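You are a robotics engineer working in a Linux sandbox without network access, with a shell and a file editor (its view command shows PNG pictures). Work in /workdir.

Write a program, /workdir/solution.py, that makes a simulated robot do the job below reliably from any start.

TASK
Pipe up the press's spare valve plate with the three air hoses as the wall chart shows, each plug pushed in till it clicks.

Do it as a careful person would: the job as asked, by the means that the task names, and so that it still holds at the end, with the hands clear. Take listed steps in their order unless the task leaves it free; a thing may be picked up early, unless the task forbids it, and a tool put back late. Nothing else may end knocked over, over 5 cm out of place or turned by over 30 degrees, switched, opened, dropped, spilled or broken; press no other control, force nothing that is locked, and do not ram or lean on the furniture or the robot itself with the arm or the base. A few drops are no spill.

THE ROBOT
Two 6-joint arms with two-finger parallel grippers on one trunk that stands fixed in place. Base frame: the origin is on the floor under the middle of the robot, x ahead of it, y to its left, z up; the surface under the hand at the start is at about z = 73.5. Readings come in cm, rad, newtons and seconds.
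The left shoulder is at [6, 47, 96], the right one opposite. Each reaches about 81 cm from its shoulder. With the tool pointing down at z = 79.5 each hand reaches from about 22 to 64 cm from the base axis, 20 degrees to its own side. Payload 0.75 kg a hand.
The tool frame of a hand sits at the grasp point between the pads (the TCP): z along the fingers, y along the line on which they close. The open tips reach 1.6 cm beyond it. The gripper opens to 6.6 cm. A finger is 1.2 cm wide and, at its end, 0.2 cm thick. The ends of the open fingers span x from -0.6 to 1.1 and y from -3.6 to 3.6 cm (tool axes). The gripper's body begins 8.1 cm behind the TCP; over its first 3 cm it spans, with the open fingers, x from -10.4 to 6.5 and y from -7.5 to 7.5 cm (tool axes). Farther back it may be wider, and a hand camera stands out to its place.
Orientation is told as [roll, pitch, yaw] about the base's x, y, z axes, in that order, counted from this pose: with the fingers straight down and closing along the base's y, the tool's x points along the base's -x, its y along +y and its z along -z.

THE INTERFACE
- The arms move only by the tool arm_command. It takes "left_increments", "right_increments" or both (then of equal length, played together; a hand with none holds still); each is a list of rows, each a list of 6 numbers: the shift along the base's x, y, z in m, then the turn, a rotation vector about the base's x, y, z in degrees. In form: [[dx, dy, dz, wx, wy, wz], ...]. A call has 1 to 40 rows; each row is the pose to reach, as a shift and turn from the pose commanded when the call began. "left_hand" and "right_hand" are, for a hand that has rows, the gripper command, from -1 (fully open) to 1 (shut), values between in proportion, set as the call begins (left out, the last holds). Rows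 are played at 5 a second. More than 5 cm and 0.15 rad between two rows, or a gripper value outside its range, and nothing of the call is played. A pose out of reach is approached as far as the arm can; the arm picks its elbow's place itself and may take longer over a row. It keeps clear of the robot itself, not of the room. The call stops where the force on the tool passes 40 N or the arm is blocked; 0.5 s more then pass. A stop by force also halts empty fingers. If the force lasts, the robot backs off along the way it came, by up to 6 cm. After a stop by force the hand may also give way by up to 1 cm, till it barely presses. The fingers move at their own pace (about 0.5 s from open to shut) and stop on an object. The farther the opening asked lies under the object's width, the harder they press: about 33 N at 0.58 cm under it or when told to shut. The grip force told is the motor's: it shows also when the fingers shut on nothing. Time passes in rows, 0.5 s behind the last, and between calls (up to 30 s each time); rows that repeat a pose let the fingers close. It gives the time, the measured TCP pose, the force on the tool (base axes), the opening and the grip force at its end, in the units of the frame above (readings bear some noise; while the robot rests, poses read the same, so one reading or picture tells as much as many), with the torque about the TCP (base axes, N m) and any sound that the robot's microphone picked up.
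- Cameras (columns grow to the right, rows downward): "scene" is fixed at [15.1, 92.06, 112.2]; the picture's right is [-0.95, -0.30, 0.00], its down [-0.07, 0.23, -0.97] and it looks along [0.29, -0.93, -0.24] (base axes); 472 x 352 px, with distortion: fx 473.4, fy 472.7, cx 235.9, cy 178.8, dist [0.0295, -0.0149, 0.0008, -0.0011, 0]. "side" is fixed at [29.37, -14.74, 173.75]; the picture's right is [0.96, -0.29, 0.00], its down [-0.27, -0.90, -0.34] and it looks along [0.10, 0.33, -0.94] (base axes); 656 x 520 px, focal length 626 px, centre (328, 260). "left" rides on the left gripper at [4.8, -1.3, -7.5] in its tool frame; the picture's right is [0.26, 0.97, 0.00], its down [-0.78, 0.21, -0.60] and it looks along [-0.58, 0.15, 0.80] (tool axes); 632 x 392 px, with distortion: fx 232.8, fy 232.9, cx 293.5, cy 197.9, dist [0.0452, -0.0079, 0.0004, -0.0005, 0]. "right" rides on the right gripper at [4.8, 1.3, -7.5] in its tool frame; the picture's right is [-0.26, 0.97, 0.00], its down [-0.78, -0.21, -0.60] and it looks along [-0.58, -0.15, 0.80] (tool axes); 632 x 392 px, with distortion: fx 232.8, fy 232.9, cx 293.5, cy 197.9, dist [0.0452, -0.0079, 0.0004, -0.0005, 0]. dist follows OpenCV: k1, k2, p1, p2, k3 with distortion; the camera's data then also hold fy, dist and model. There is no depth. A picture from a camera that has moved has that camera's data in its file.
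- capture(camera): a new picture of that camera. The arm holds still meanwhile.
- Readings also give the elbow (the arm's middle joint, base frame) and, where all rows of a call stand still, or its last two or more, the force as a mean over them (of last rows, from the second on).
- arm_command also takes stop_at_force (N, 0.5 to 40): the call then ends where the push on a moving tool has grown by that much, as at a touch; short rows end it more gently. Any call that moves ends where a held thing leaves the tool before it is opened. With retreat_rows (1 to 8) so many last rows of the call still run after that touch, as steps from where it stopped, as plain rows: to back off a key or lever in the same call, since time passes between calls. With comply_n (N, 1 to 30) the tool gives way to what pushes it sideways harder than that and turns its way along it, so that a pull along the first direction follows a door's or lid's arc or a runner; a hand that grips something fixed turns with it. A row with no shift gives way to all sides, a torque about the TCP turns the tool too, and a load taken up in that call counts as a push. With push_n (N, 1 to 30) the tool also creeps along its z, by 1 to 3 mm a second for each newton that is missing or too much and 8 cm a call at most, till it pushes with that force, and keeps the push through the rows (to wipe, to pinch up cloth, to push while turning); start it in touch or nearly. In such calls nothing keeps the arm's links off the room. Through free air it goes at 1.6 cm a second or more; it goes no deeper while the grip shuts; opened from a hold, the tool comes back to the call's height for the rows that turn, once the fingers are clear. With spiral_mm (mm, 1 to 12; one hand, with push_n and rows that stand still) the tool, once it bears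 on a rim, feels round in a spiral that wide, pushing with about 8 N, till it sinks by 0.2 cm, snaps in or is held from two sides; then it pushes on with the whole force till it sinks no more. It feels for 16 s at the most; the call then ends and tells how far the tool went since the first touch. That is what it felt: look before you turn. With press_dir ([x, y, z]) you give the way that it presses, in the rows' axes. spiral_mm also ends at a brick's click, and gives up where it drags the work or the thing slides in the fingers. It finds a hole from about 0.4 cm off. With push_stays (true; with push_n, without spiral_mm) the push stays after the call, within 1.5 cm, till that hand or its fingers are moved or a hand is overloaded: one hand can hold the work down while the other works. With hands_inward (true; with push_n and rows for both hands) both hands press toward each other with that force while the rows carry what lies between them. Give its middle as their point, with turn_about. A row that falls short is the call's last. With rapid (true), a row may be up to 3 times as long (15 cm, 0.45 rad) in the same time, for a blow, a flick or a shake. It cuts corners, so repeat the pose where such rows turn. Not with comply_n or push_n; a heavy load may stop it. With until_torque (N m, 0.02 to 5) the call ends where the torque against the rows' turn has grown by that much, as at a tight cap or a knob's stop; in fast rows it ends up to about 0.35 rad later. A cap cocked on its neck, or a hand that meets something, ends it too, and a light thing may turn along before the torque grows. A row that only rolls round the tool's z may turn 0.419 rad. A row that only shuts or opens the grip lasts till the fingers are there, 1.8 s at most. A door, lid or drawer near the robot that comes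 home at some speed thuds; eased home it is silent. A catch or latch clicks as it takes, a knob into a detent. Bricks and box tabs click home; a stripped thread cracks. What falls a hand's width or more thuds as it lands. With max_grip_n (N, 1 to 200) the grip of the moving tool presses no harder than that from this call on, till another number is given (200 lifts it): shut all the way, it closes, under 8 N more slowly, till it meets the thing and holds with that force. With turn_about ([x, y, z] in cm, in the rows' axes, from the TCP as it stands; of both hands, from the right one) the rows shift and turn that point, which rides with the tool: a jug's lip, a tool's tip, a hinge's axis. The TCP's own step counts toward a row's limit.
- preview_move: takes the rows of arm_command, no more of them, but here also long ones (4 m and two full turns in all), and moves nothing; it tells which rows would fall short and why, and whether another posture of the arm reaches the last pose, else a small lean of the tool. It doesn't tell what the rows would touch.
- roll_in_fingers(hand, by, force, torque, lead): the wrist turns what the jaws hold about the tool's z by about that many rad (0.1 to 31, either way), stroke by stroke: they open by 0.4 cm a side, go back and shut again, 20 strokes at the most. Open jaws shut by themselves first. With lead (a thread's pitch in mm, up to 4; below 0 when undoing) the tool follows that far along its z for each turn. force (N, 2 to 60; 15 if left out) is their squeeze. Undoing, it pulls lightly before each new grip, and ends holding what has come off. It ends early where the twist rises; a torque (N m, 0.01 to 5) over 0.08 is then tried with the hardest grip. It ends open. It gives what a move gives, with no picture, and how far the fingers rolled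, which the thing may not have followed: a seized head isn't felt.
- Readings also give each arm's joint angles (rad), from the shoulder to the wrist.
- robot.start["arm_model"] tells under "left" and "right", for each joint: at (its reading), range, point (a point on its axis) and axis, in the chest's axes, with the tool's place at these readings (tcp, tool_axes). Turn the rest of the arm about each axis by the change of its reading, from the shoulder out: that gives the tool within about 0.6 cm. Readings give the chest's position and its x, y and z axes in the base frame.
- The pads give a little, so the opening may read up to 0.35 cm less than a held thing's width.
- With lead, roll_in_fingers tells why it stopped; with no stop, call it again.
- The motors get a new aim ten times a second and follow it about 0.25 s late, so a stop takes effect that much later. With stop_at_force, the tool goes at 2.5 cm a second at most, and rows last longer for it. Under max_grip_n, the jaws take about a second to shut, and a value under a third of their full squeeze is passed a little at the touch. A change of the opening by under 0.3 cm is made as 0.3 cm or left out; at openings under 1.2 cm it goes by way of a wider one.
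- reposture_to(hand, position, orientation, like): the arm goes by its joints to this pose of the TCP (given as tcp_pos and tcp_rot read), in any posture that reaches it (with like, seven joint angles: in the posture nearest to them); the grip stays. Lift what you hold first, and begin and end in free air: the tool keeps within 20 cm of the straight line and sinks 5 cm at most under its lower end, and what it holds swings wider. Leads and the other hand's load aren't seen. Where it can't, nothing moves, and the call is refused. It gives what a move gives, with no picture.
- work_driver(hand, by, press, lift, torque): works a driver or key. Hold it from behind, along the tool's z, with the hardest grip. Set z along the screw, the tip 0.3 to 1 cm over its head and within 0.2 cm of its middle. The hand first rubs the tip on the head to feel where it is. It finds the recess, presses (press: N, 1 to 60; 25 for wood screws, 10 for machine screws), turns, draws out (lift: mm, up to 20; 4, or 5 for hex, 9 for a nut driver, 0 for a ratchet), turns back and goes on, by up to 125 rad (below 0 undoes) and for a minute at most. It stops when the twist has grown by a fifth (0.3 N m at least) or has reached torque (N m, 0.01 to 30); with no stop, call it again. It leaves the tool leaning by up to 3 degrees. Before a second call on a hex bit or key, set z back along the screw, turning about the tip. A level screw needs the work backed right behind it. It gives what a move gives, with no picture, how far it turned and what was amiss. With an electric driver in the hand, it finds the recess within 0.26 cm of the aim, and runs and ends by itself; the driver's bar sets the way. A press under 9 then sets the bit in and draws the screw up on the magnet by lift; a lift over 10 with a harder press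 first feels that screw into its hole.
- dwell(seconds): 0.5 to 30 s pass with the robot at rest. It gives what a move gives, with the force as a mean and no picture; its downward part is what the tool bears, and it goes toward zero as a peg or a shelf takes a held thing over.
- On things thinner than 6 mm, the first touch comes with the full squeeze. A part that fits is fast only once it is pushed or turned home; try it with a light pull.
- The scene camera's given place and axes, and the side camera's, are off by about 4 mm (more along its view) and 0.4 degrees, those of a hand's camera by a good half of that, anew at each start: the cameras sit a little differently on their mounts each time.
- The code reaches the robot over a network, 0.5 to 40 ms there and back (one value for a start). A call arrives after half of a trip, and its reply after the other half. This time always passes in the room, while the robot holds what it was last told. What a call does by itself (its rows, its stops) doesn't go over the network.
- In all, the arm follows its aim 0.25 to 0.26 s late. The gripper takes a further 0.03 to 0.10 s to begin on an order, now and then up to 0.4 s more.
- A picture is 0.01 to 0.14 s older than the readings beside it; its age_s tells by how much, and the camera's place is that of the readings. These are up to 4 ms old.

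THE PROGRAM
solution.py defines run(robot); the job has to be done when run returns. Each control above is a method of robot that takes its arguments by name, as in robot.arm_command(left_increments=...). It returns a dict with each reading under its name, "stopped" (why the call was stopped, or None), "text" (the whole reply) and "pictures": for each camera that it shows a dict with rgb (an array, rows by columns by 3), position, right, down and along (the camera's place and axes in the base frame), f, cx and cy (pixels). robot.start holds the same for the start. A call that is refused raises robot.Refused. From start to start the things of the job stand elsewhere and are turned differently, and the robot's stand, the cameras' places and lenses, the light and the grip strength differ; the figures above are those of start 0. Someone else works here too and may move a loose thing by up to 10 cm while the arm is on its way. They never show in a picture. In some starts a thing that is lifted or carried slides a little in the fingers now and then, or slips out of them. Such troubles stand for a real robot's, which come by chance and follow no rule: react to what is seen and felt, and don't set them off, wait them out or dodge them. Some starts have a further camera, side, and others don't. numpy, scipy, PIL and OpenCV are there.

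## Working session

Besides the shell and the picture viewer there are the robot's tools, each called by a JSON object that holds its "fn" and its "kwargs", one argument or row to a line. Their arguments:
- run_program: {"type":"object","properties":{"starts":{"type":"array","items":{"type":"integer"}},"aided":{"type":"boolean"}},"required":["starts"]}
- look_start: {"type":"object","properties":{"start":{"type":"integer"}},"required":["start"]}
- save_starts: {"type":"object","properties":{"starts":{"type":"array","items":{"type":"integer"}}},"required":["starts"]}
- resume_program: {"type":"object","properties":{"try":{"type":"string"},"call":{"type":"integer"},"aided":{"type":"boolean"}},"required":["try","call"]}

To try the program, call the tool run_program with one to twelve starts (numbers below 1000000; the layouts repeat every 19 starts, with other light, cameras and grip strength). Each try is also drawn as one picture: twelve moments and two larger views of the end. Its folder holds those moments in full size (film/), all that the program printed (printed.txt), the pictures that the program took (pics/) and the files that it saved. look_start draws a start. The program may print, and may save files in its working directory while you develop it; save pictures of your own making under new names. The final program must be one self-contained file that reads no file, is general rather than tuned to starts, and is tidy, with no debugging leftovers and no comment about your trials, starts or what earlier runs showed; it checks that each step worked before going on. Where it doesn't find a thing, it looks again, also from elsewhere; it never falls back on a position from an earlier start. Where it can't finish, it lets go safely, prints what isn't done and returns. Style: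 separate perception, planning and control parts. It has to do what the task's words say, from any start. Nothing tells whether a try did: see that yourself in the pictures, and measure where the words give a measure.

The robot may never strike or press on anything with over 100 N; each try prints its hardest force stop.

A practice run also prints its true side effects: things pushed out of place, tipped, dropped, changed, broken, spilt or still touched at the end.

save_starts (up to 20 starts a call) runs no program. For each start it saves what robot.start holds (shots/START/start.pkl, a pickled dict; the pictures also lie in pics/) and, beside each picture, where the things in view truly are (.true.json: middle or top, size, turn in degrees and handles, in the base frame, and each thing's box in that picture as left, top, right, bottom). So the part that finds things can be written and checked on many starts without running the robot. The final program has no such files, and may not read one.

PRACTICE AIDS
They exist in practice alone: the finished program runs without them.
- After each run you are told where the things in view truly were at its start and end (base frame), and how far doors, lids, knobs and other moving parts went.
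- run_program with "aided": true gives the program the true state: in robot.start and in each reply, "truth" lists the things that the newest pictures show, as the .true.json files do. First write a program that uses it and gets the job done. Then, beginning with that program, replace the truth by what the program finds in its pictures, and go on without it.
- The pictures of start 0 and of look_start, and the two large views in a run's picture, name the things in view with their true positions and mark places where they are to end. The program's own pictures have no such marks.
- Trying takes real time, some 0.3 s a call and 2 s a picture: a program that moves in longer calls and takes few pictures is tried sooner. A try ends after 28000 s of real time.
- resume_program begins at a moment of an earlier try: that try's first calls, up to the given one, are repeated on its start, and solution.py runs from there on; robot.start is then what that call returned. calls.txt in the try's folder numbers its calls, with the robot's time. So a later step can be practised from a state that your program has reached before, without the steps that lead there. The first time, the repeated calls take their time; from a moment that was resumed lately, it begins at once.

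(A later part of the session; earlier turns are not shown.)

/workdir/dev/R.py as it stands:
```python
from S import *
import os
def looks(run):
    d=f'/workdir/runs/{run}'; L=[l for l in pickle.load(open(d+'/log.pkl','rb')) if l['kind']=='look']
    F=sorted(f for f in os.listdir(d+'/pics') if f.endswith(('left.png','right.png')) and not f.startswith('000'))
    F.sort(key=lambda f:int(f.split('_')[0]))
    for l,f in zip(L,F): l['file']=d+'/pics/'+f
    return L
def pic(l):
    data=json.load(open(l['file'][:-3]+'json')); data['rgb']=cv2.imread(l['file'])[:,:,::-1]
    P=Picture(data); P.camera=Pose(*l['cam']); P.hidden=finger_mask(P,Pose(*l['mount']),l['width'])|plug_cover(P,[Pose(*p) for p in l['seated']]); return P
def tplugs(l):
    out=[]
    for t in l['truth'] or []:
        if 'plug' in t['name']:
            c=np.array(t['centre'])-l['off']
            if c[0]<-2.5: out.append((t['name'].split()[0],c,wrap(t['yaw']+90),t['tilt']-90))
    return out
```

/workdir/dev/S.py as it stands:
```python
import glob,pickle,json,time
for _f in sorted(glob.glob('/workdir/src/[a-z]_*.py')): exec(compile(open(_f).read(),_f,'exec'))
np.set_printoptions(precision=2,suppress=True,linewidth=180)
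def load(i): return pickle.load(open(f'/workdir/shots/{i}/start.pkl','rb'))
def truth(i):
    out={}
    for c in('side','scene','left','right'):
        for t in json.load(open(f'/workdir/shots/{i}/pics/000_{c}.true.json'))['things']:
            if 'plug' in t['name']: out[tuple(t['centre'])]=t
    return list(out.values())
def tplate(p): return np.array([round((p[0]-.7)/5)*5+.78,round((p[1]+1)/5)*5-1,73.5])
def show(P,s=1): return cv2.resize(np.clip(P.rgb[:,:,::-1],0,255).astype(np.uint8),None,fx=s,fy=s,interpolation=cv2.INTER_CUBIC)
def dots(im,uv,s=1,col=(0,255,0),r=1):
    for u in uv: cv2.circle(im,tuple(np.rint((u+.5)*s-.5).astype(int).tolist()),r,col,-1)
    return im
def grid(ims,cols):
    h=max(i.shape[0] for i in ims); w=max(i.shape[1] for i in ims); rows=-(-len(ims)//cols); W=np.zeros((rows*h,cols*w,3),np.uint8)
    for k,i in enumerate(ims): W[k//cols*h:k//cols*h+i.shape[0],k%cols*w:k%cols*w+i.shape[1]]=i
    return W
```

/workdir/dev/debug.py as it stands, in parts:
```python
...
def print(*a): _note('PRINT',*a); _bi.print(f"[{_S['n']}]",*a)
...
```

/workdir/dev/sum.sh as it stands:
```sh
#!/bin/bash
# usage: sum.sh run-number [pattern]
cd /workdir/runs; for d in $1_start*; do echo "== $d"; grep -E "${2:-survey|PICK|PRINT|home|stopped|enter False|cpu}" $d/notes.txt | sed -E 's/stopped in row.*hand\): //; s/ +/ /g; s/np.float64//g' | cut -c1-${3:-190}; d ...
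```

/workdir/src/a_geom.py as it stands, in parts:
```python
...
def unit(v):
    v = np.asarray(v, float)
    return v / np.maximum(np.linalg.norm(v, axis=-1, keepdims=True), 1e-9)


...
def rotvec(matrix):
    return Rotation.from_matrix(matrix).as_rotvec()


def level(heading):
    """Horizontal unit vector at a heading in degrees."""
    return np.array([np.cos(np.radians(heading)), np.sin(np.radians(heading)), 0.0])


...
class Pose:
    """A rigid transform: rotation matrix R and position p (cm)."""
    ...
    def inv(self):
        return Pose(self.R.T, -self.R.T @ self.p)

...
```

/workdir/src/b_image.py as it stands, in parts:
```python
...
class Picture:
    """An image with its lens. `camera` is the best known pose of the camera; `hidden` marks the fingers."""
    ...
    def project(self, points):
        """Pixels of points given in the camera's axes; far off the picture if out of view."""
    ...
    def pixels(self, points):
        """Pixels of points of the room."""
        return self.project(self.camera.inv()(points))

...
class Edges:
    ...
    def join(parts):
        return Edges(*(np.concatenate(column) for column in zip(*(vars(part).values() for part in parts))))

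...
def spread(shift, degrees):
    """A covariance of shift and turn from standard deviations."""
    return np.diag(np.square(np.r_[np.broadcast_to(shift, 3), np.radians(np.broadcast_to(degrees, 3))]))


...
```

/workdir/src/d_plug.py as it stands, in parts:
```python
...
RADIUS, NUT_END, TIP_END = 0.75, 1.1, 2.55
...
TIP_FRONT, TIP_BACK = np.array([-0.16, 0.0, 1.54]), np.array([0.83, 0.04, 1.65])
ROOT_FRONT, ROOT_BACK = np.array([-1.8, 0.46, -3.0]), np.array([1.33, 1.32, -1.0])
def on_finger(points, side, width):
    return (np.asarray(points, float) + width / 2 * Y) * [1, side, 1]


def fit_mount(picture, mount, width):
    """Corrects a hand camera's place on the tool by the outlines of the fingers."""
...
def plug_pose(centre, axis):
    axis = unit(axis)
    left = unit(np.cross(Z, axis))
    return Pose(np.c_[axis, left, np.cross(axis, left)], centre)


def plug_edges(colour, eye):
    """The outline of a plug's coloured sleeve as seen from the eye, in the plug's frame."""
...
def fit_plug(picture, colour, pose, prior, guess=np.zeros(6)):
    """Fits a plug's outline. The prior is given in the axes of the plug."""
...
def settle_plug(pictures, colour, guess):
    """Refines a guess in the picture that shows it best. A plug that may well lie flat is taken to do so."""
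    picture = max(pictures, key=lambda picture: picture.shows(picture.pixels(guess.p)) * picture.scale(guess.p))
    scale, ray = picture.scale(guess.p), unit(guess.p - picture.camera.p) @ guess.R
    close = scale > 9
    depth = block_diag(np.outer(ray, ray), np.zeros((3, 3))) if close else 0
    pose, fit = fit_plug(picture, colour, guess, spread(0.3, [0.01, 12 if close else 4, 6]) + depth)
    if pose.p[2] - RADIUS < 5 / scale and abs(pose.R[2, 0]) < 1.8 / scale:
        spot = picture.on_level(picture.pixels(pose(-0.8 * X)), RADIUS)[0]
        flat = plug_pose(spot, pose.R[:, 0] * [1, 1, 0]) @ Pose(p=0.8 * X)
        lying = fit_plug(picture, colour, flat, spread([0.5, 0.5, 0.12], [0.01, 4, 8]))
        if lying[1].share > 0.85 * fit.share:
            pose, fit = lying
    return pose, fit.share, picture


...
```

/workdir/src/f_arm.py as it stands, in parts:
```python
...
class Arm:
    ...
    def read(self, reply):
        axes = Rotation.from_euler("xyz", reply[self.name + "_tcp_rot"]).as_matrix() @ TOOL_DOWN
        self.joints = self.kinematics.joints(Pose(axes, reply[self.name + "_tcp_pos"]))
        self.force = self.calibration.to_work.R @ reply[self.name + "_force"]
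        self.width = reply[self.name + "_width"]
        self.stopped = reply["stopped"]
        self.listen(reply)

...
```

```bash
cd /workdir/dev; cat > u15.py <<'E'
from R import *
import sys
run=sys.argv[1]; L={l['n']:l for l in looks(run)}; ims=[]
for a in sys.argv[2:]:
    n,col,x,y,h=a.split(','); l=L[int(n)]; P=pic(l); c=np.array([float(x),float(y),.75])
    g=plug_pose(c,level(float(h))); ray=unit(g.p-P.camera.p)@g.R
    for prior in (spread(0.3,[0.01,12,6])+block_diag(np.outer(ray,ray),np.zeros((3,3))),spread([0.5, 0.5, 0.12], [0.01, 4, 8])):
        pose,fit=fit_plug(P,col,g,prior); print(pose.p.round(2),pose.R[:,0].round(2),fit.agreeing,fit.share,np.sqrt(np.diag(fit.covariance)).round(2))
        e=plug_edges(col,pose.inv()(P.camera.p)); px=P.pixels(pose(e.point)); u=P.pixels(c); r=50; k=5
        im=cv2.resize(cv2.getRectSubPix(show(P),(2*r+1,2*r+1),(float(u[0]),float(u[1]))),None,fx=k,fy=k,interpolation=cv2.INTER_CUBIC)
        for p in px: cv2.circle(im,tuple(np.rint((p-u+r+.5)*k-.5).astype(int)),1,(0,255,0),-1)
        ims.append(im)
cv2.imwrite('/workdir/v/a.png',grid(ims,2))
E
python u15.py 013_start34 7,blue,-16.16,13.4,-11 
```

```text
[-16.07  13.47  -0.04] [ 0.97 -0.17 -0.17] 50 1.0 [0.07 0.02 0.31 0.   0.06 0.01]
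[-16.19  13.46   0.65] [ 0.98 -0.17 -0.1 ] 49 1.0 [0.03 0.01 0.11 0.   0.04 0.01]
```

View /workdir/v/a.png

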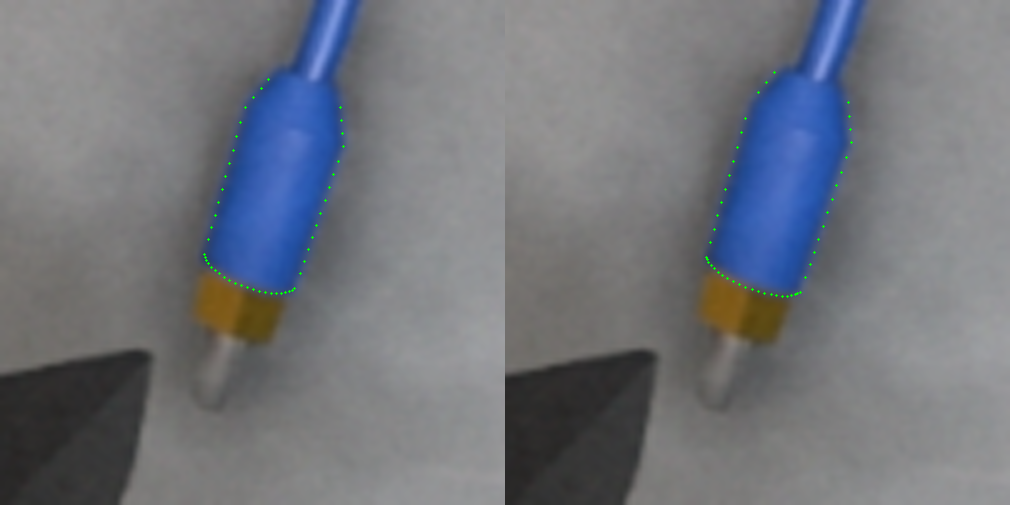

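```bash
cd /workdir; python - <<'E'
import re
p='src/d_plug.py'; s=open(p).read()
s=s.replace("""    if pose.p[2] - RADIUS < 5 / scale and abs(pose.R[2, 0]) < 1.8 / scale:""","""    if pose.p[2] < RADIUS or (pose.p[2] - RADIUS < 5 / scale and abs(pose.R[2, 0]) < 1.8 / scale):""")
open(p,'w').write(s)
E
cat dev/S.py | head -20; cat dev/build.sh; dev/build.sh; cd dev; python u13.py 013_start34 7,blue,-16.16,13.69 15,blue,-14.17,24.28 | cut -c1-200
cd ..; awk -F'[][]' '$2>=270 && $2<=345' runs/013_start19/notes.txt | grep -v press | cut -c1-200
```

```text
import glob,pickle,json,time
for _f in sorted(glob.glob('/workdir/src/[a-z]_*.py')): exec(compile(open(_f).read(),_f,'exec'))
np.set_printoptions(precision=2,suppress=True,linewidth=180)
def load(i): return pickle.load(open(f'/workdir/shots/{i}/start.pkl','rb'))
def truth(i):
    out={}
    for c in('side','scene','left','right'):
        for t in json.load(open(f'/workdir/shots/{i}/pics/000_{c}.true.json'))['things']:
            if 'plug' in t['name']: out[tuple(t['centre'])]=t
    return list(out.values())
def tplate(p): return np.array([round((p[0]-.7)/5)*5+.78,round((p[1]+1)/5)*5-1,73.5])
def show(P,s=1): return cv2.resize(np.clip(P.rgb[:,:,::-1],0,255).astype(np.uint8),None,fx=s,fy=s,interpolation=cv2.INTER_CUBIC)
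def dots(im,uv,s=1,col=(0,255,0),r=1):
    for u in uv: cv2.circle(im,tuple(np.rint((u+.5)*s-.5).astype(int).tolist()),r,col,-1)
    return im
def grid(ims,cols):
    h=max(i.shape[0] for i in ims); w=max(i.shape[1] for i in ims); rows=-(-len(ims)//cols); W=np.zeros((rows*h,cols*w,3),np.uint8)
    for k,i in enumerate(ims): W[k//cols*h:k//cols*h+i.shape[0],k%cols*w:k%cols*w+i.shape[1]]=i
    return W
#!/bin/bash
cd /workdir; cat src/[a-z]_*.py > solution.py
[ "$1" = final ] || cat dev/debug.py >> solution.py
python -m py_compile solution.py
7 fit (array([-0.19,  0.03, -0.19, -0.  , -0.  ,  0.  ]), (142, np.float64(0.9726027397260274))) [(array([-16.19,  13.46,   0.65]), -10, np.float64(1.0))] [('blue', array([-14.18,  24.2 ,   0.7 ]), -1
15 fit (array([-0.1 ,  0.09, -0.12, -0.01, -0.  , -0.  ]), (119, np.float64(0.9754098360655737))) [(array([-14.15,  24.32,   0.66]), -11, np.float64(1.0))] [('blue', array([-14.18,  24.2 ,   0.7 ]), -
[270]    hold [-0.47 -0.01  1.37] 23.2 plug [-1.64  7.02  4.39 -0.35 -1.46] F [-21.2   5.6   2.8] w 1.3 true [-1.68  7.    4.5  -1.    0.  ] 109
[273]    hold [-0.45 -0.01  1.35] 23.4 plug [-1.61  6.99  4.4   0.09 -1.81] F [-19.3   2.8   4.4] w 1.3 true [-1.68  7.    4.5   0.    0.  ] 109
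[276]    hold [-0.44 -0.01  1.3 ] 22.7 plug [-1.32  7.01  4.36  0.13 -0.66] F [-13.2   0.3   1.1] w 1.3 true [-1.38  7.    4.43 -1.    2.  ] 112
[277]    >> None snap
[279]    hold [-0.48  0.    1.35] 21.5 plug [-1.1   7.02  4.34 -0.05  0.21] F [-22.1   4.1   1.2] w 1.27 true [-1.18  7.    4.5  -1.    1.  ] 115
[282]    hold [-0.5   0.01  1.38] 20.7 plug [-1.07  7.02  4.33 -0.13  0.97] F [-22.3   1.9   3. ] w 1.27 true [-1.18  7.    4.5  -1.    1.  ] 116
[282]    home True
[284]    grip 2.8 tcp [-2.11  6.96  5.43] F [ 0.5 -0.9  0. ] w 2.77
[289] survey 2 y(-6.2 -28.4 0.7|24 -2|0.79) y(-10.8 -18.5 0.7|24 -2|0.79)
[290] PICK yellow [-10.83 -18.47   0.75] 24 right tilt 30 skew 0 cost 0.4 -> B (array([-15.  , -14.  ,   0.75]), 0)
[292]    sight [-10.91 -18.54   0.72] 25 -1 sure 1.00 tcp [-16.69 -21.25  10.57] crowd 0.00
[294]    sight [-10.91 -18.53   0.7 ] 25 0 sure 1.00 tcp [-14.2  -20.2    6.04] crowd 0.00
[296]    sight [-10.86 -18.53   0.69] 25 0 sure 1.00 tcp [-12.88 -19.62   3.63] crowd 0.00
[298]    >> stopped in row 1 (right hand): the force on the tool passed its limit at 40 N (the readings are from after the stop); the commanded pose is now the measured one None
[298]    grip 0.0 tcp [-11.64 -19.16   1.94] F [0.2 0.1 0.3] w 2.3
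[298] PRINT the fingers do not hold the yellow plug alone
[298] PUT
[303]    grip 2.8 tcp [-11.37 -19.05   2.88] F [ 1.2  1.4 -2. ] w 2.8
[308] survey 2 y(-6.2 -28.4 0.7|23 -2|0.76) y(-10.7 -18.7 0.7|22 -2|0.73)
[309] PICK yellow [ -6.24 -28.41   0.75] 24 right tilt 25 skew 0 cost 2.0 -> ROD None
[311]    no plate fit
[311]    sight [ -6.16 -28.46   0.73] 25 -0 sure 1.00 tcp [-11.12 -30.87  11.18] crowd 0.00
[313]    no plate fit
[313]    sight [ -6.13 -28.44   0.71] 25 0 sure 1.00 tcp [ -9.09 -29.92   6.14] crowd 0.00
[315]    no plate fit
[315]    sight [ -6.15 -28.48   0.73] 25 0 sure 1.00 tcp [ -7.92 -29.39   3.73] crowd 0.00
[318]    grip 0.0 tcp [ -7.02 -28.73   2.01] F [-6.  -3.8  5.7] w 1.35
[320]    no plate fit
[320]    hold [-0.33 -0.01  1.36] 26.0 plug [ -6.13 -28.5    2.7   25.48  -0.47] F [ 6.1  6.3 -5.6] w 1.35 true [ -6.38 -28.5    2.7   25.     0.  ] None
[320]   picked plug [ -6.13 -28.5    2.7   25.48  -0.47] F [ 6.1  6.3 -5.6] w 1.35 true [ -6.38 -28.5    2.7   25.     0.  ]
[322]    hold [-0.33 -0.    1.33] 25.4 plug [ -6.72 -18.13   7.54  -0.73   1.82] F [-6.6 -8.5  1.8] w 1.35 true [ -6.88 -18.1    7.68   0.     2.  ] 149
[322] INSERT ROD (np.float64(1.724238431162476), 15)
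[324]    hold [-0.35 -0.01  1.38] 25.2 plug [ -5.36 -18.     5.11  -0.09   0.39] F [-5.5 -6.2  1.6] w 1.35 true [ -5.48 -18.     5.28   0.     0.  ] 126
[326]    hold [-0.35 -0.02  1.38] 25.2 plug [ -4.41 -17.99   4.23  -0.42  -0.4 ] F [-7.2 -9.3  1.5] w 1.35 true [ -4.58 -18.     4.4   -1.    -1.  ] 88
[328]    hold [-0.33 -0.01  1.35] 25.7 plug [ -3.64 -18.08   4.3    0.25  -0.43] F [-7.8 -7.1  1.5] w 1.35 true [ -3.78 -18.1    4.43   0.     0.  ] 86
[330]    hold [-0.32 -0.    1.33] 25.3 plug [ -3.21 -17.96   4.37   0.03   0.58] F [-8.8 -7.9  1.1] w 1.35 true [ -3.28 -18.     4.47   0.     0.  ] 94
[334]    hold [-0.31 -0.    1.32] 25.0 plug [ -2.29 -17.94   4.39  -0.3    0.13] F [-13.9  -9.    4.6] w 1.35 true [ -2.38 -18.     4.5   -1.    -1.  ] 94
[334]    enter True plug [ -2.29 -17.94   4.39  -0.3    0.13] F [-13.9  -9.    4.6] w 1.35 true [ -2.38 -18.     4.5   -1.    -1.  ]
[337]    hold [-0.31 -0.    1.32] 25.1 plug [ -2.03 -17.96   4.39  -0.26   0.13] F [-10.3  -6.8   4.2] w 1.35 true [ -2.08 -18.     4.5   -1.     0.  ] 93
[340]    hold [-0.3  -0.    1.31] 25.2 plug [ -1.86 -18.     4.4    0.26   0.22] F [-11.1  -5.4   3.2] w 1.35 true [ -1.98 -18.     4.5    0.     0.  ] 90
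[343]    hold [-0.3   0.    1.31] 25.0 plug [ -1.69 -17.98   4.41  -0.01   0.05] F [-16.9  -8.2   4.7] w 1.35 true [ -1.78 -18.     4.5    0.    -1.  ] 91
```

```bash
cd /workdir; awk -F'[][]' '$2>=160 && $2<=225' runs/013_start33/notes.txt | cut -c1-220; echo; awk -F'[][]' '$2>=415 && $2<=450' runs/013_start20/notes.txt | cut -c1-220
```

```text
[167] survey 6 b(-9.8 25.0 0.7|19 -4|0.53) b(-6.6 9.5 0.7|-4 -3|0.49) y(-7.7 3.6 0.8|19 0|0.69) y(-6.9 -15.4 0.7|-12 -2|0.61)
[168] PICK yellow [ -6.9  -15.43   0.74] -13 right tilt 20 skew 0 cost 0.0 -> ROD None
[170]    sight [ -6.87 -15.31   0.72] -14 -1 sure 1.00 tcp [-11.37 -14.85  10.41] crowd 0.00
[172]    sight [ -6.95 -15.4    0.71] -13 -0 sure 1.00 tcp [ -9.56 -14.86   6.5 ] crowd 0.00
[174]    sight [ -6.93 -15.41   0.69] -13 -0 sure 1.00 tcp [ -8.6  -15.07   3.79] crowd 0.00
[177]    grip 0.0 tcp [ -7.7  -14.97   2.3 ] F [-6.  -5.4  8.5] w 1.36
[179]    hold [-0.21 -0.25  1.55] 22.4 plug [ -7.02 -15.33   2.89 -13.02  -2.54] F [ 5.6  5.9 -5.5] w 1.36 true [ -6.88 -15.4    2.72 -13.     0.  ] 99
[179]   picked plug [ -7.02 -15.33   2.89 -13.02  -2.54] F [ 5.6  5.9 -5.5] w 1.36 true [ -6.88 -15.4    2.72 -13.     0.  ]
[181]    hold [-0.38 -0.31  1.81] 20.5 plug [ -6.88 -18.09   7.44   0.11   1.74] F [ 5.8  8.2 -3.8] w 1.36 true [ -6.98 -18.1    7.5    0.     2.  ] 151
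[181] INSERT ROD (0.0, 0)
[183]    hold [-0.43 -0.32  1.92] 19.5 plug [ -5.22 -18.04   5.43   0.37   1.12] F [-6.  -6.7  1.8] w 1.36 true [ -5.38 -18.     5.57   0.     0.  ] 115
[185]    hold [-0.45 -0.33  1.95] 19.4 plug [ -4.39 -17.97   4.4   -0.12   0.29] F [-8.  -7.2  2. ] w 1.36 true [ -4.58 -18.     4.57   0.    -1.  ] 109
[187]    hold [-0.43 -0.33  1.92] 20.0 plug [ -3.61 -17.95   4.49  -0.23  -0.77] F [-7.2 -7.   0.3] w 1.36 true [ -3.78 -18.     4.6    0.    -1.  ] 108
[189]    hold [-0.41 -0.32  1.91] 20.1 plug [ -3.08 -18.     4.52  -0.13   0.25] F [-3.7 -3.1  2.2] w 1.36 true [ -3.18 -18.     4.68   0.     0.  ] 109
[189]    enter False plug [ -3.08 -18.     4.52  -0.13   0.25] F [-3.7 -3.1  2.2] w 1.36 true [ -3.18 -18.     4.68   0.     0.  ]
[193]    hold [-0.47 -0.33  1.96] 19.1 plug [ -6.07 -18.02   5.75   0.52   0.99] F [ 6.4  5.7 -4.5] w 1.36 true [ -6.28 -18.     5.93   0.     0.  ] 113
[193] PRINT the yellow plug sits badly in the fingers
[193] PUT
[198]    grip 2.8 tcp [-11.02 -17.54   2.76] F [ 0.7 -0.6  0.8] w 2.76
[203] survey 2 b(-7.6 8.5 0.7|-6 -2|0.60) b(-10.0 24.9 0.7|23 -3|0.51) y(-10.1 -18.3 0.7|-4 -2|0.77) y(-9.4 -4.3 0.7|12 -1|0.66)
[204] PICK yellow [-10.12 -18.29   0.75] -5 right tilt 20 skew 0 cost 0.0 -> ROD None
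[206]    sight [-10.12 -18.31   0.71] -4 -1 sure 1.00 tcp [-14.37 -18.12  11.41] crowd 0.00
[208]    sight [-10.11 -18.28   0.71] -4 -0 sure 1.00 tcp [-12.87 -18.48   6.25] crowd 0.00
[210]    sight [-10.12 -18.3    0.7 ] -4 0 sure 1.00 tcp [-11.88 -18.2    3.89] crowd 0.00
[213]    >> stopped in row 1 (right hand): the force on the tool passed its limit at 40 N (the readings are from after the stop); the commanded pose is now the measured one None
[213]    grip 0.0 tcp [-11.09 -17.92   2.3 ] F [2.3 2.2 0.6] w 2.24
[213] PRINT the fingers do not hold the yellow plug alone
[213] PUT
[218]    grip 2.8 tcp [-10.83 -17.82   2.88] F [ 1.6  1.8 -1.9] w 2.8
[223] survey 2 b(-7.6 8.5 0.7|-6 -2|0.57) b(-9.9 24.9 0.7|23 -3|0.50) y(-9.4 -4.3 0.7|12 -1|0.74) y(-10.0 -18.4 0.7|-3 0|0.77)
[224] PICK yellow [-9.43 -4.32  0.75] 12 left tilt 30 skew 0 cost 1.4 -> B None

[415]    hold [-0.53  0.01  1.46] 19.9 plug [-1.51  7.    4.39 -0.3  -0.82] F [-22.6   4.4  -2.8] w 1.26 true [-1.68  7.    4.57  1.   -1.  ] 97
[416]     press plug [-1.41  6.99  4.37 -0.36 -0.72] F [-17.5  -0.1   1. ] w 1.26 true [-1.58  7.    4.57  1.   -1.  ] 
[417]     press plug [-1.15  7.04  4.4  -1.02 -0.45] F [-16.3  -0.4  -3.6] w 1.26 true [-1.38  7.    4.57  0.   -1.  ] 
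[418]    hold [-0.51  0.01  1.44] 20.4 plug [-1.2   7.03  4.39 -0.79 -0.78] F [-16.3  -0.4  -3.6] w 1.26 true [-1.38  7.    4.57  0.   -1.  ] 100
[419]     press plug [-1.06  7.01  4.42 -0.32 -0.79] F [-24.1   3.6  -4.4] w 1.26 true [-1.18  7.    4.53  0.   -1.  ] 
[420]     press plug [-1.04  7.01  4.42 -0.26 -0.92] F [-28.    5.8  -0.8] w 1.26 true [-1.18  7.    4.57  1.   -1.  ] 
[421]    hold [-0.51  0.01  1.44] 20.3 plug [-1.04  7.    4.4  -0.21 -0.84] F [-28.    5.8  -0.8] w 1.26 true [-1.18  7.    4.57  1.   -1.  ] 99
[422]     press plug [-1.05  7.02  4.4  -0.2  -1.12] F [-28.5   6.4  -2. ] w 1.26 true [-1.18  7.    4.57  1.   -1.  ] 
[423]     press plug [-1.04  7.01  4.4  -0.16 -1.3 ] F [-31.9   8.3   0.7] w 1.26 true [-1.18  7.    4.57  1.   -2.  ] 
[424]    hold [-0.51  0.01  1.45] 20.2 plug [-1.04  7.    4.4  -0.15 -1.05] F [-31.9   8.3   0.7] w 1.26 true [-1.18  7.    4.57  1.   -2.  ] 100
[425]     press plug [-1.05  7.    4.39 -0.21 -1.19] F [-33.2   7.1   0.8] w 1.26 true [-1.18  7.    4.57  1.   -2.  ] 
[426]     press plug [-1.02  6.98  4.37 -0.2  -1.46] F [-31.4   7.    2.6] w 1.26 true [-1.18  7.    4.57  1.   -2.  ] 
[427]    hold [-0.5   0.01  1.43] 20.3 plug [-1.05  6.99  4.4   0.06 -1.44] F [-31.4   7.    2.6] w 1.26 true [-1.18  7.    4.57  1.   -2.  ] 97
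[428]     press plug [-1.05  6.97  4.38  0.43 -1.52] F [-25.1   1.    5. ] w 1.26 true [-1.18  7.    4.57  1.   -1.  ] 
[429]     press plug [-1.03  6.96  4.36 -0.01 -1.54] F [-32.2   6.5   2.9] w 1.26 true [-1.18  7.    4.53  1.   -1.  ] 
[430]    hold [-0.5   0.01  1.43] 19.6 plug [-1.05  6.98  4.38  0.15 -0.77] F [-32.2   6.5   2.9] w 1.26 true [-1.18  7.    4.53  1.   -1.  ] 97
[431]     press plug [-1.03  6.97  4.35  0.06 -0.73] F [-28.8   0.8   4.6] w 1.26 true [-1.18  7.    4.5   1.   -1.  ] 
[432]     press plug [-1.02  6.97  4.32  0.04 -0.62] F [-33.4   4.6   4.8] w 1.26 true [-1.18  7.    4.5   1.    0.  ] 
[433]    hold [-0.49  0.01  1.42] 19.1 plug [-1.05  6.99  4.36  0.02 -0.04] F [-33.4   4.6   4.8] w 1.26 true [-1.18  7.    4.5   1.    0.  ] 98
[434]     press plug [-1.02  6.96  4.32 -0.09 -0.1 ] F [-31.9   2.9   4.9] w 1.26 true [-1.18  7.    4.5   0.    0.  ] 
[435]     press plug [-1.    6.96  4.3   0.09  0.01] F [-31.    0.8   7.4] w 1.26 true [-1.18  7.    4.5   0.    0.  ] 
[436]    hold [-0.48  0.01  1.4 ] 19.0 plug [-1.04  6.98  4.34  0.07  0.16] F [-31.    0.8   7.4] w 1.26 true [-1.18  7.    4.5   0.    0.  ] 97
[437]     press plug [-1.01  6.97  4.3  -0.01  0.13] F [-30.4   0.8   8.2] w 1.26 true [-1.18  7.    4.5   0.    0.  ] 
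[438]     press plug [-0.91  6.99  4.3  -0.26  0.37] F [-26.5  -1.9   8.6] w 1.26 true [-1.18  7.    4.5   0.    1.  ] 
[439]    hold [-0.38  0.01  1.33] 19.2 plug [-1.06  6.98  4.33  0.26  0.2 ] F [-26.5  -1.9   8.6] w 1.26 true [-1.18  7.    4.5   0.    1.  ] 99
[440]    >> stopped in row 3 (left hand): the force on the tool passed its limit at 40 N (the readings are from after the stop); the commanded pose is now the measured one None
[440]     press plug [-1.08  6.93  4.35  0.08  0.04] F [ 0.2 -1.5  6.2] w 1.26 true [-1.18  7.    4.5   0.    1.  ] 
[441]    hold [-0.37  0.01  1.32] 18.9 plug [-1.09  6.96  4.34  0.35  0.38] F [ 0.2 -1.5  6.2] w 1.26 true [-1.18  7.    4.5   0.    1.  ] 99
[443]     press plug [-1.12  6.91  4.34  0.78  0.29] F [18.4 -4.4  4.1] w 1.26 true [-1.18  7.    4.47  1.    1.  ] 
[444]    hold [-0.38  0.01  1.33] 18.7 plug [-1.09  6.96  4.32  0.79  0.62] F [18.4 -4.4  4.1] w 1.26 true [-1.18  7.    4.47  1.    1.  ] 96
[444]    home True
[446]    grip 2.8 tcp [-1.88  7.    5.42] F [ 1.4 -1.  -0.9] w 2.75
[449] PRINT All six plugs are home.
[449] cpu 43.278705562
```

```bash
cd /workdir/dev; cat > u16.py <<'E'
from R import *
import sys
ims=[]
for d in sorted(glob.glob('/workdir/runs/013_start*')):
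    for name in('left','right'):
        f=f'{d}/pics/000_{name}.png'
        if not os.path.exists(f): print('no',f); continue
        data=json.load(open(f[:-3]+'json')); data['rgb']=cv2.imread(f)[:,:,::-1]; P=Picture(data)
        L=[l for l in pickle.load(open(d+'/log.pkl','rb')) if l['kind']=='look' and l['arm']==name]
        m=Pose(*L[0]['mount']); H=[l['hold'][1] for l in L if l['hold']]
        print(d[-7:],name,m.p,np.degrees(rotvec(m.R)),'hold',np.mean(H,0) if H else None)
E
python u16.py
```

```text
start19 left [ 4.75 -1.32 -7.69] [-31.22 -23.87  72.19] hold [-0.49  0.    1.35]
start19 right [ 4.65  1.57 -7.81] [-25.71 -33.35 100.97] hold [-0.31 -0.    1.32]
start20 left [ 4.76 -1.24 -7.25] [-31.25 -23.85  72.39] hold [-0.48  0.    1.47]
start20 right [ 4.54  1.05 -7.3 ] [-25.69 -33.6  101.04] hold [-0.58 -0.01  1.52]
start23 left [ 4.36 -1.31 -7.22] [-31.25 -24.07  72.2 ] hold [-0.49  0.01  1.45]
start23 right [ 4.94  1.65 -7.7 ] [-25.88 -33.56 100.86] hold [-0.49 -0.01  1.39]
start25 left [ 4.86 -1.44 -7.91] [-31.26 -24.09  72.26] hold [-0.56  0.    1.48]
start25 right [ 4.66  1.31 -7.28] [-25.67 -33.53 100.73] hold [-0.4   0.    1.24]
start26 left [ 4.79 -1.19 -7.74] [-31.26 -23.92  72.28] hold [-0.45  0.01  1.38]
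start26 right [ 5.18  1.52 -7.95] [-25.64 -33.55 100.76] hold [-0.61 -0.02  1.68]
start28 left [ 4.61 -0.92 -7.14] [-31.27 -23.91  72.29] hold [-0.44 -0.    1.43]
start28 right [ 4.78  1.52 -7.44] [-25.87 -33.61 100.92] hold None
start29 left [ 4.53 -1.37 -7.25] [-31.35 -24.03  72.49] hold [-0.52 -0.    1.46]
start29 right [ 4.76  1.27 -7.36] [-25.72 -33.49 101.02] hold None
start30 left [ 4.66 -1.22 -7.51] [-31.13 -24.02  72.13] hold [-0.58  0.    1.44]
start30 right [ 4.48  1.1  -7.42] [-25.51 -33.66 101.  ] hold None
start31 left [ 4.87 -1.32 -7.8 ] [-31.4  -23.82  72.17] hold [-0.6   0.    1.32]
start31 right [ 4.69  1.42 -7.57] [-25.69 -33.38 101.04] hold None
start32 left [ 4.75 -1.26 -7.73] [-31.21 -24.07  72.15] hold [-0.41  0.01  1.38]
start32 right [ 4.74  1.5  -7.4 ] [-25.75 -33.32 101.02] hold [-0.81 -0.02  1.49]
start33 left [ 4.87 -1.51 -7.41] [-31.3  -23.93  72.33] hold [-0.47  0.    1.38]
start33 right [ 5.09  1.21 -7.5 ] [-25.99 -33.1   99.86] hold [-0.35 -0.28  1.78]
start34 left [ 4.77 -1.33 -7.19] [-31.3  -23.99  72.26] hold [-0.56  0.    1.39]
start34 right [ 4.56  1.51 -7.41] [-25.84 -33.55 100.76] hold [-0.91 -0.    1.4 ]
```

```bash
cd /workdir/dev; cat > u17.py <<'E'
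from R import *
import sys
ims=[]
for st,name in ((33,'right'),(19,'right')):
    S=load(st) if os.path.exists(f'/workdir/shots/{st}') else None
    d=f'/workdir/runs/013_start{st}'
    f=f'{d}/pics/000_{name}.png'
    data=json.load(open(f[:-3]+'json')); data['rgb']=cv2.imread(f)[:,:,::-1]; P=Picture(data)
    L=[l for l in looks(f'013_start{st}') if l['arm']==name]
    m=Pose(*L[0]['mount'])
    for Q,w in [(P,6.6),(pic(L[1]),L[1]['width'])]:
        Q.hidden[:]=False
        fit=fit_mount(Q,m,w); print(st,w,fit.change[:3],np.degrees(fit.change[3:]),fit.agreeing,fit.share)
        im=show(Q); im=np.clip(im.astype(float)*1.5,0,255).astype(np.uint8)
        for side in(-1,1):
            for a,b in((TIP_FRONT,ROOT_FRONT),(TIP_FRONT,TIP_BACK),(TIP_BACK,ROOT_BACK)):
                dots(im,Q.project(m.inv()(np.linspace(*on_finger([a,b],side,w),10))))
        ims.append(im)
cv2.imwrite('/workdir/v/a.png',grid(ims,2))
E
python u17.py
```

```text
33 6.6 [ 0.19  0.36 -0.61] [-0.2  -0.07  1.  ] 61 0.9838709677419355
33 6.6 [ 0.19  0.35 -0.61] [-0.2  -0.03  0.97] 61 0.9838709677419355
19 6.6 [ 0.01  0.01 -0.  ] [ 0.02 -0.04  0.03] 61 0.9838709677419355
19 6.6 [ 0.    0.   -0.01] [ 0.   -0.03  0.01] 62 1.0
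```

View /workdir/v/a.png

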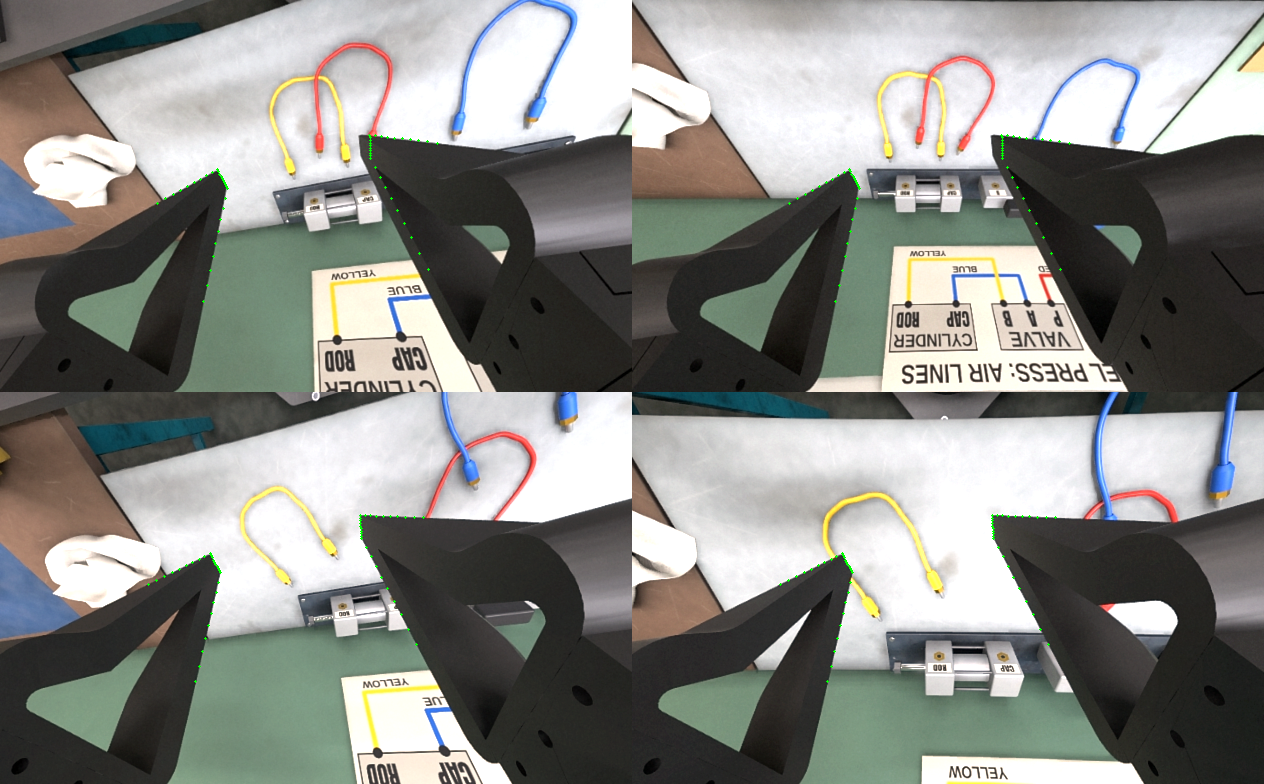

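```bash
cd /workdir/dev; cat > u18.py <<'E'
from R import *
import sys,re
for d in sorted(glob.glob('/workdir/runs/013_start*')):
    C={l['n']:l for l in pickle.load(open(d+'/log.pkl','rb')) if l['kind']=='cmd'}
    o=[]
    for line in open(d+'/notes.txt'):
        if 'grip 0.0' in line:
            n=int(line[1:4]); l=C[n]; p=C[n-1]; o.append('%d%s z%.2f F%s'%(n,l['arm'][0],p['tcp'][2],p['force'].round().astype(int)))
    print(d[-7:],'; '.join(o))
E
python u18.py; grep -n "29[5-9]" ../runs/013_start19/calls.txt | head -8 | cut -c1-400
```

```text
start19 21l z1.76 F[-8  4  4]; 82l z1.89 F[-5  4  4]; 103l z1.77 F[-6  6  5]; 173l z1.80 F[-7  4  8]; 234l z1.75 F[ 1 -1  4]; 298r z1.92 F[-8 -8  7]; 318r z1.99 F[-9 -6  8]
start20 13l z1.78 F[-5  3  5]; 78l z1.97 F[0 0 6]; 99l z1.77 F[-8  6  4]; 166l z1.81 F[-7  7  4]; 233r z1.70 F[ -8 -10   4]; 306l z1.73 F[-3  5  4]; 371l z1.78 F[ 0 -2  4]
start23 45l z1.82 F[-4  4  4]; 115l z1.75 F[-7  7  6]; 199l z1.76 F[ 0 -1  4]; 263l z1.83 F[-6  6  3]; 335l z1.75 F[-7 12  3]; 395r z2.07 F[ 2  7 14]
start25 21r z1.85 F[-5 -5  8]; 42l z1.79 F[-5 11  4]; 111r z1.81 F[2 4 7]; 194l z1.64 F[-5  4  4]; 260l z1.61 F[-5  3  4]; 281l z1.73 F[-5  5  4]; 351l z1.83 F[-2  3  4]; 441l z1.74 F[-2  2  5]
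start26 13l z1.74 F[ 1 -2  4]; 34l z1.67 F[-2  4  4]; 106l z1.67 F[-3  6  3]; 174l z1.80 F[-3  4  4]; 262l z1.82 F[-4  6  3]; 332l z1.75 F[-1 -1  6]; 394r z2.00 F[1 2 3]
start28 13l z1.73 F[-9  5  6]; 77l z1.71 F[-5  2  4]; 106l z1.74 F[-5  4  4]; 170l z1.82 F[-3  3  4]; 236l z1.67 F[ 1 -1  3]; 303l z1.72 F[-8 10  5]; 361l z1.68 F[-7  9  6]
start29 13l z1.64 F[ 2 -3  3]; 34l z1.80 F[-6  5  5]; 111l z1.72 F[-7  5  6]; 184l z1.79 F[-4  2  4]; 254l z1.85 F[ 2 -3  3]; 318l z1.75 F[-7 12  4]; 382l z1.78 F[-6  8  4]
start30 13l z1.67 F[ 1 -2  3]; 34l z1.69 F[-8  6  6]; 112l z1.72 F[-8  9  6]; 182l z1.79 F[-3  5  5]; 244l z1.89 F[0 0 3]; 316l z1.73 F[-5  8  7]; 383l z1.69 F[-6  9  6]
start31 13l z1.82 F[1 1 5]; 60l z1.79 F[-3  3  4]; 124l z1.72 F[-2  2  3]; 199l z1.81 F[-6  9  6]; 270l z1.81 F[-6  9  4]; 342l z1.72 F[-8  7  9]; 366l z1.75 F[-8  8 10]; 442l z1.72 F[-1  0  3]; 469l z3.21 F[-5  4  2]; 493l z3.12 F[-5  3  3]; 537l z1.90 F[ 2 -3  5]
start32 29l z1.76 F[-5  4  4]; 106l z1.73 F[0 0 4]; 176l z1.90 F[-4  7  4]; 241r z1.77 F[-3 -5  6]; 328l z1.51 F[ 4 -1 10]; 349l z1.72 F[-4  3  4]; 415l z1.95 F[ 1 -3  4]
start33 13l z1.63 F[-5  2  4]; 34l z1.73 F[-6  8  4]; 101l z1.67 F[-6  8  6]; 177r z2.30 F[-11  -8  10]; 213r z2.27 F[-14 -11  17]; 232l z1.75 F[-6 10  5]; 294r z2.29 F[-12 -12  13]; 352l z1.80 F[-4  5  5]; 418l z1.70 F[-5  5  4]
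start34 45l z1.77 F[ 1 -3  4]; 111l z1.85 F[-2  1  4]; 209l z1.70 F[-11   8  13]; 275l z1.68 F[ 1 -3  4]; 369l z1.73 F[-3  8  4]; 435r z1.92 F[-3 -2  7]
260:260 295.8 s arm_command
261:261 295.8 s capture
262:262 297.1 s arm_command
263:263 298.2 s arm_command
264:264 298.2 s capture
265:265 299.4 s arm_command
295:295 332.8 s arm_command
296:296 332.8 s capture
```

```bash
cd /workdir; grep -n "INSERT OUT" runs/013_start19/notes.txt; awk -F'[][]' '$2>=55 && $2<=74' runs/013_start19/notes.txt | cut -c1-170 | tail -14; cd dev; cat > u19.py <<'E'
from R import *
import sys
last=None
for l in looks(sys.argv[1]):
    for t in l['truth'] or []:
        if t['name']==sys.argv[2]+' hose plug':
            c=np.array(t['centre'])-l['off']
            if abs(c[1]-float(sys.argv[3]))<1 and c[0]>-3:
                v=(round(c[0],1),t['yaw'],t['tilt'])
                if v!=last: print(l['n'],c,t['yaw'],t['tilt'],end=' | '); last=v
E
python u19.py 013_start19 red 22; cd ..; dev/sum.sh 013 "PRINT" 90 | sed -E 's/\[ ?[0-9 ]+\] PRINT//; s/(red|blue|yellow)//' | grep -v == | sort | uniq -c | sort -rn
```

```text
11:[ 25] INSERT OUT (np.float64(0.17393959289313712), 5)
[ 58]     press plug [-1.56 22.03  4.44 -0.02  0.02] F [-21.4   2.4   6.3] w 1.35 true [-1.68 22.    4.53  0.    0.  ] 
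[ 59]     press plug [-1.54 22.03  4.45  0.11  0.02] F [-23.3   1.8   4.3] w 1.35 true [-1.58 22.    4.53  0.    0.  ] 
[ 60]    hold [-0.55  0.01  1.32] 18.6 plug [-1.57 22.03  4.42 -0.06  0.52] F [-23.3   1.8   4.3] w 1.35 true [-1.58 22.    4.53  0.    0.  ] 51
[ 61]    >> None snap
[ 61]     press plug [-1.29 22.02  4.4  -0.56  1.12] F [-13.3  -0.4   2.9] w 1.35 true [-1.38 22.    4.47  0.    0.  ] True
[ 62]     press plug [-1.26 22.02  4.41 -0.62  0.88] F [-17.5   2.1   1.3] w 1.35 true [-1.28 22.    4.5   0.    0.  ] True
[ 63]    hold [-0.52  0.    1.29] 19.6 plug [-1.3  22.05  4.43 -0.31 -0.08] F [-17.5   2.1   1.3] w 1.35 true [-1.28 22.    4.5   0.    0.  ] 55
[ 64]     press plug [-1.14 22.04  4.47 -0.   -0.12] F [-18.4   2.2   1.7] w 1.35 true [-1.18 22.    4.53  0.    0.  ] True
[ 65]     press plug [-1.14 22.04  4.47 -0.01 -0.23] F [-19.3   1.4   2.4] w 1.35 true [-1.18 22.    4.53  0.    0.  ] True
[ 66]    hold [-0.52 -0.    1.29] 19.4 plug [-1.16 22.03  4.43 -0.08  0.  ] F [-19.3   1.4   2.4] w 1.35 true [-1.18 22.    4.53  0.    0.  ] 54
[ 66]    home True
[ 68]    grip 2.8 tcp [-2.07 21.96  5.51] F [-0.4  0.2  0.8] w 2.75
[ 73] survey 2 r(-10.2 2.2 0.7|-45 -2|0.58) b(-26.6 16.6 0.7|63 -1|0.80) b(-17.4 14.9 0.7|69 -6|0.68) y(-10.9 -18.5 0.7|24 -2|0.77) y(-6.2 -28.4 0.7|23 -2|0.76)
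[ 74] PICK blue [-17.39  14.88   0.73] 70 left tilt 15 skew 0 cost 0.0 -> CAP (array([-19.5 ,  10.  ,   0.75]), 30)
36 [-2.38 22.    4.5 ] -90.0 89 | 39 [-2.28 22.    4.5 ] -90.0 89 | 42 [-2.18 22.    4.5 ] -90.0 90 | 45 [-1.88 22.    4.5 ] -90.0 90 | 51 [-1.78 22.    4.5 ] -90.0 90 | 57 [-1.68 22.    4.5 ] -90.0 90 | 60 [-1.58 22.    4.5 ] -90.0 90 | 63 [-1.28 22.    4.5 ] -90.0 90 | 66 [-1.18 22.    4.5 ] -90.0 90 | 93 [-1.38 21.9   4.5 ] -88.0 91 | 107 [-1.38 22.    4.5 ] -89.0 91 |      34  the  plug is not where it was seen
     11  All six plugs are home.
      5  the fingers do not hold the  plug alone
      1  the left arm was stopped: the force on the tool passed its limit at 40 N (the 
      1  the  plug sits badly in the fingers
      1  Not done: no plug is home in B.
```

```bash
cd /workdir; awk -F'[][]' '$2>=74 && $2<=108' runs/013_start19/notes.txt | cut -c1-200; ls runs/013_start19/pics | awk -F_ '$1>=70 && $1<=110' | grep png | tr '\n' ' '; cd dev; python - <<'E'
from R import *
L={l['n']:l for l in looks('013_start19')}
ims=[show(pic(L[n])) for n in L if n in (72,76,84,93)]
print([n for n in L if 70<n<110])
cv2.imwrite('/workdir/v/a.png',grid(ims,2))
E
```

```text
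[ 74] PICK blue [-17.39  14.88   0.73] 70 left tilt 15 skew 0 cost 0.0 -> CAP (array([-19.5 ,  10.  ,   0.75]), 30)
[ 76]    sight [-17.39  14.93   0.55] 71 -10 sure 1.00 tcp [-18.71  13.12  11.42] crowd 0.15
[ 78]    no plate fit
[ 78]    sight [-17.36  14.87   0.7 ] 71 -9 sure 1.00 tcp [-17.71  13.98   6.67] crowd 0.16
[ 80]    no plate fit
[ 80]    sight [-17.36  14.88   0.75] 71 -7 sure 1.00 tcp [-17.78  13.62   4.09] crowd 0.17
[ 82]    grip 0.0 tcp [-17.68  13.72   1.84] F [-3.   2.6  3.7] w 1.32
[ 84]    no plate fit
[ 84]    hold [-1.14 -0.02  1.03] 10.2 plug [-17.28  14.82   3.32  69.76  -1.88] F [ 0.1  0.3 -5.2] w 1.32 true [-17.38  14.8    3.5   69.    -3.  ] None
[ 84]   picked plug [-17.28  14.82   3.32  69.76  -1.88] F [ 0.1  0.3 -5.2] w 1.32 true [-17.38  14.8    3.5   69.    -3.  ]
[ 84] PUT
[ 89]    grip 2.8 tcp [-19.59   9.96   2.24] F [ 0.8 -0.2  0.3] w 2.8
[ 94] survey 2 r(-14.8 -0.3 0.7|-66 -3|0.56) b(-28.2 20.7 0.7|60 1|0.79) b(-17.8 13.5 0.7|49 -5|0.65) y(-6.2 -28.4 0.7|23 -2|0.73) y(-10.9 -18.4 0.7|24 -2|0.71)
[ 95] PICK red [-14.84  -0.32   0.74] -67 left tilt 20 skew 0 cost 0.1 -> P None
[ 97]    sight [-14.86  -0.28   0.71] -67 -2 sure 1.00 tcp [-16.73   3.5   10.86] crowd 0.00
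[ 99]    sight [-14.83  -0.27   0.67] -67 -2 sure 1.00 tcp [-15.84   2.21   6.53] crowd 0.00
[101]    sight [-14.78  -0.3    0.63] -68 -1 sure 1.00 tcp [-15.44   1.21   3.89] crowd 0.00
[103]    grip 0.0 tcp [-14.96   0.41   1.83] F [-0.3  0.8  2.5] w 1.27
[105]    hold [-0.57 -0.01  1.37] 21.2 plug [-14.71  -0.36   2.74 -67.53  -1.6 ] F [ 3.3 -2.5 -6.3] w 1.27 true [-14.88  -0.4    2.9  -67.     0.  ] 113
[105]   picked plug [-14.71  -0.36   2.74 -67.53  -1.6 ] F [ 3.3 -2.5 -6.3] w 1.27 true [-14.88  -0.4    2.9  -67.     0.  ]
[107]    hold [-0.56  0.01  1.39] 22.0 plug [-7.08 11.83  7.45  0.87 -0.61] F [ 6.7 -4.8 -3.7] w 1.27 true [-7.18 11.8   7.62  1.    2.  ] 92
[107] INSERT P (np.float64(0.00011480522763950858), 0)
070_left.png 074_left.png 077_left.png 085_left.png 086_right.png 090_left.png 093_left.png 095_left.png 100_left.png [72, 73, 76, 78, 80, 84, 93, 94, 97, 99, 101, 105, 107, 109]
```

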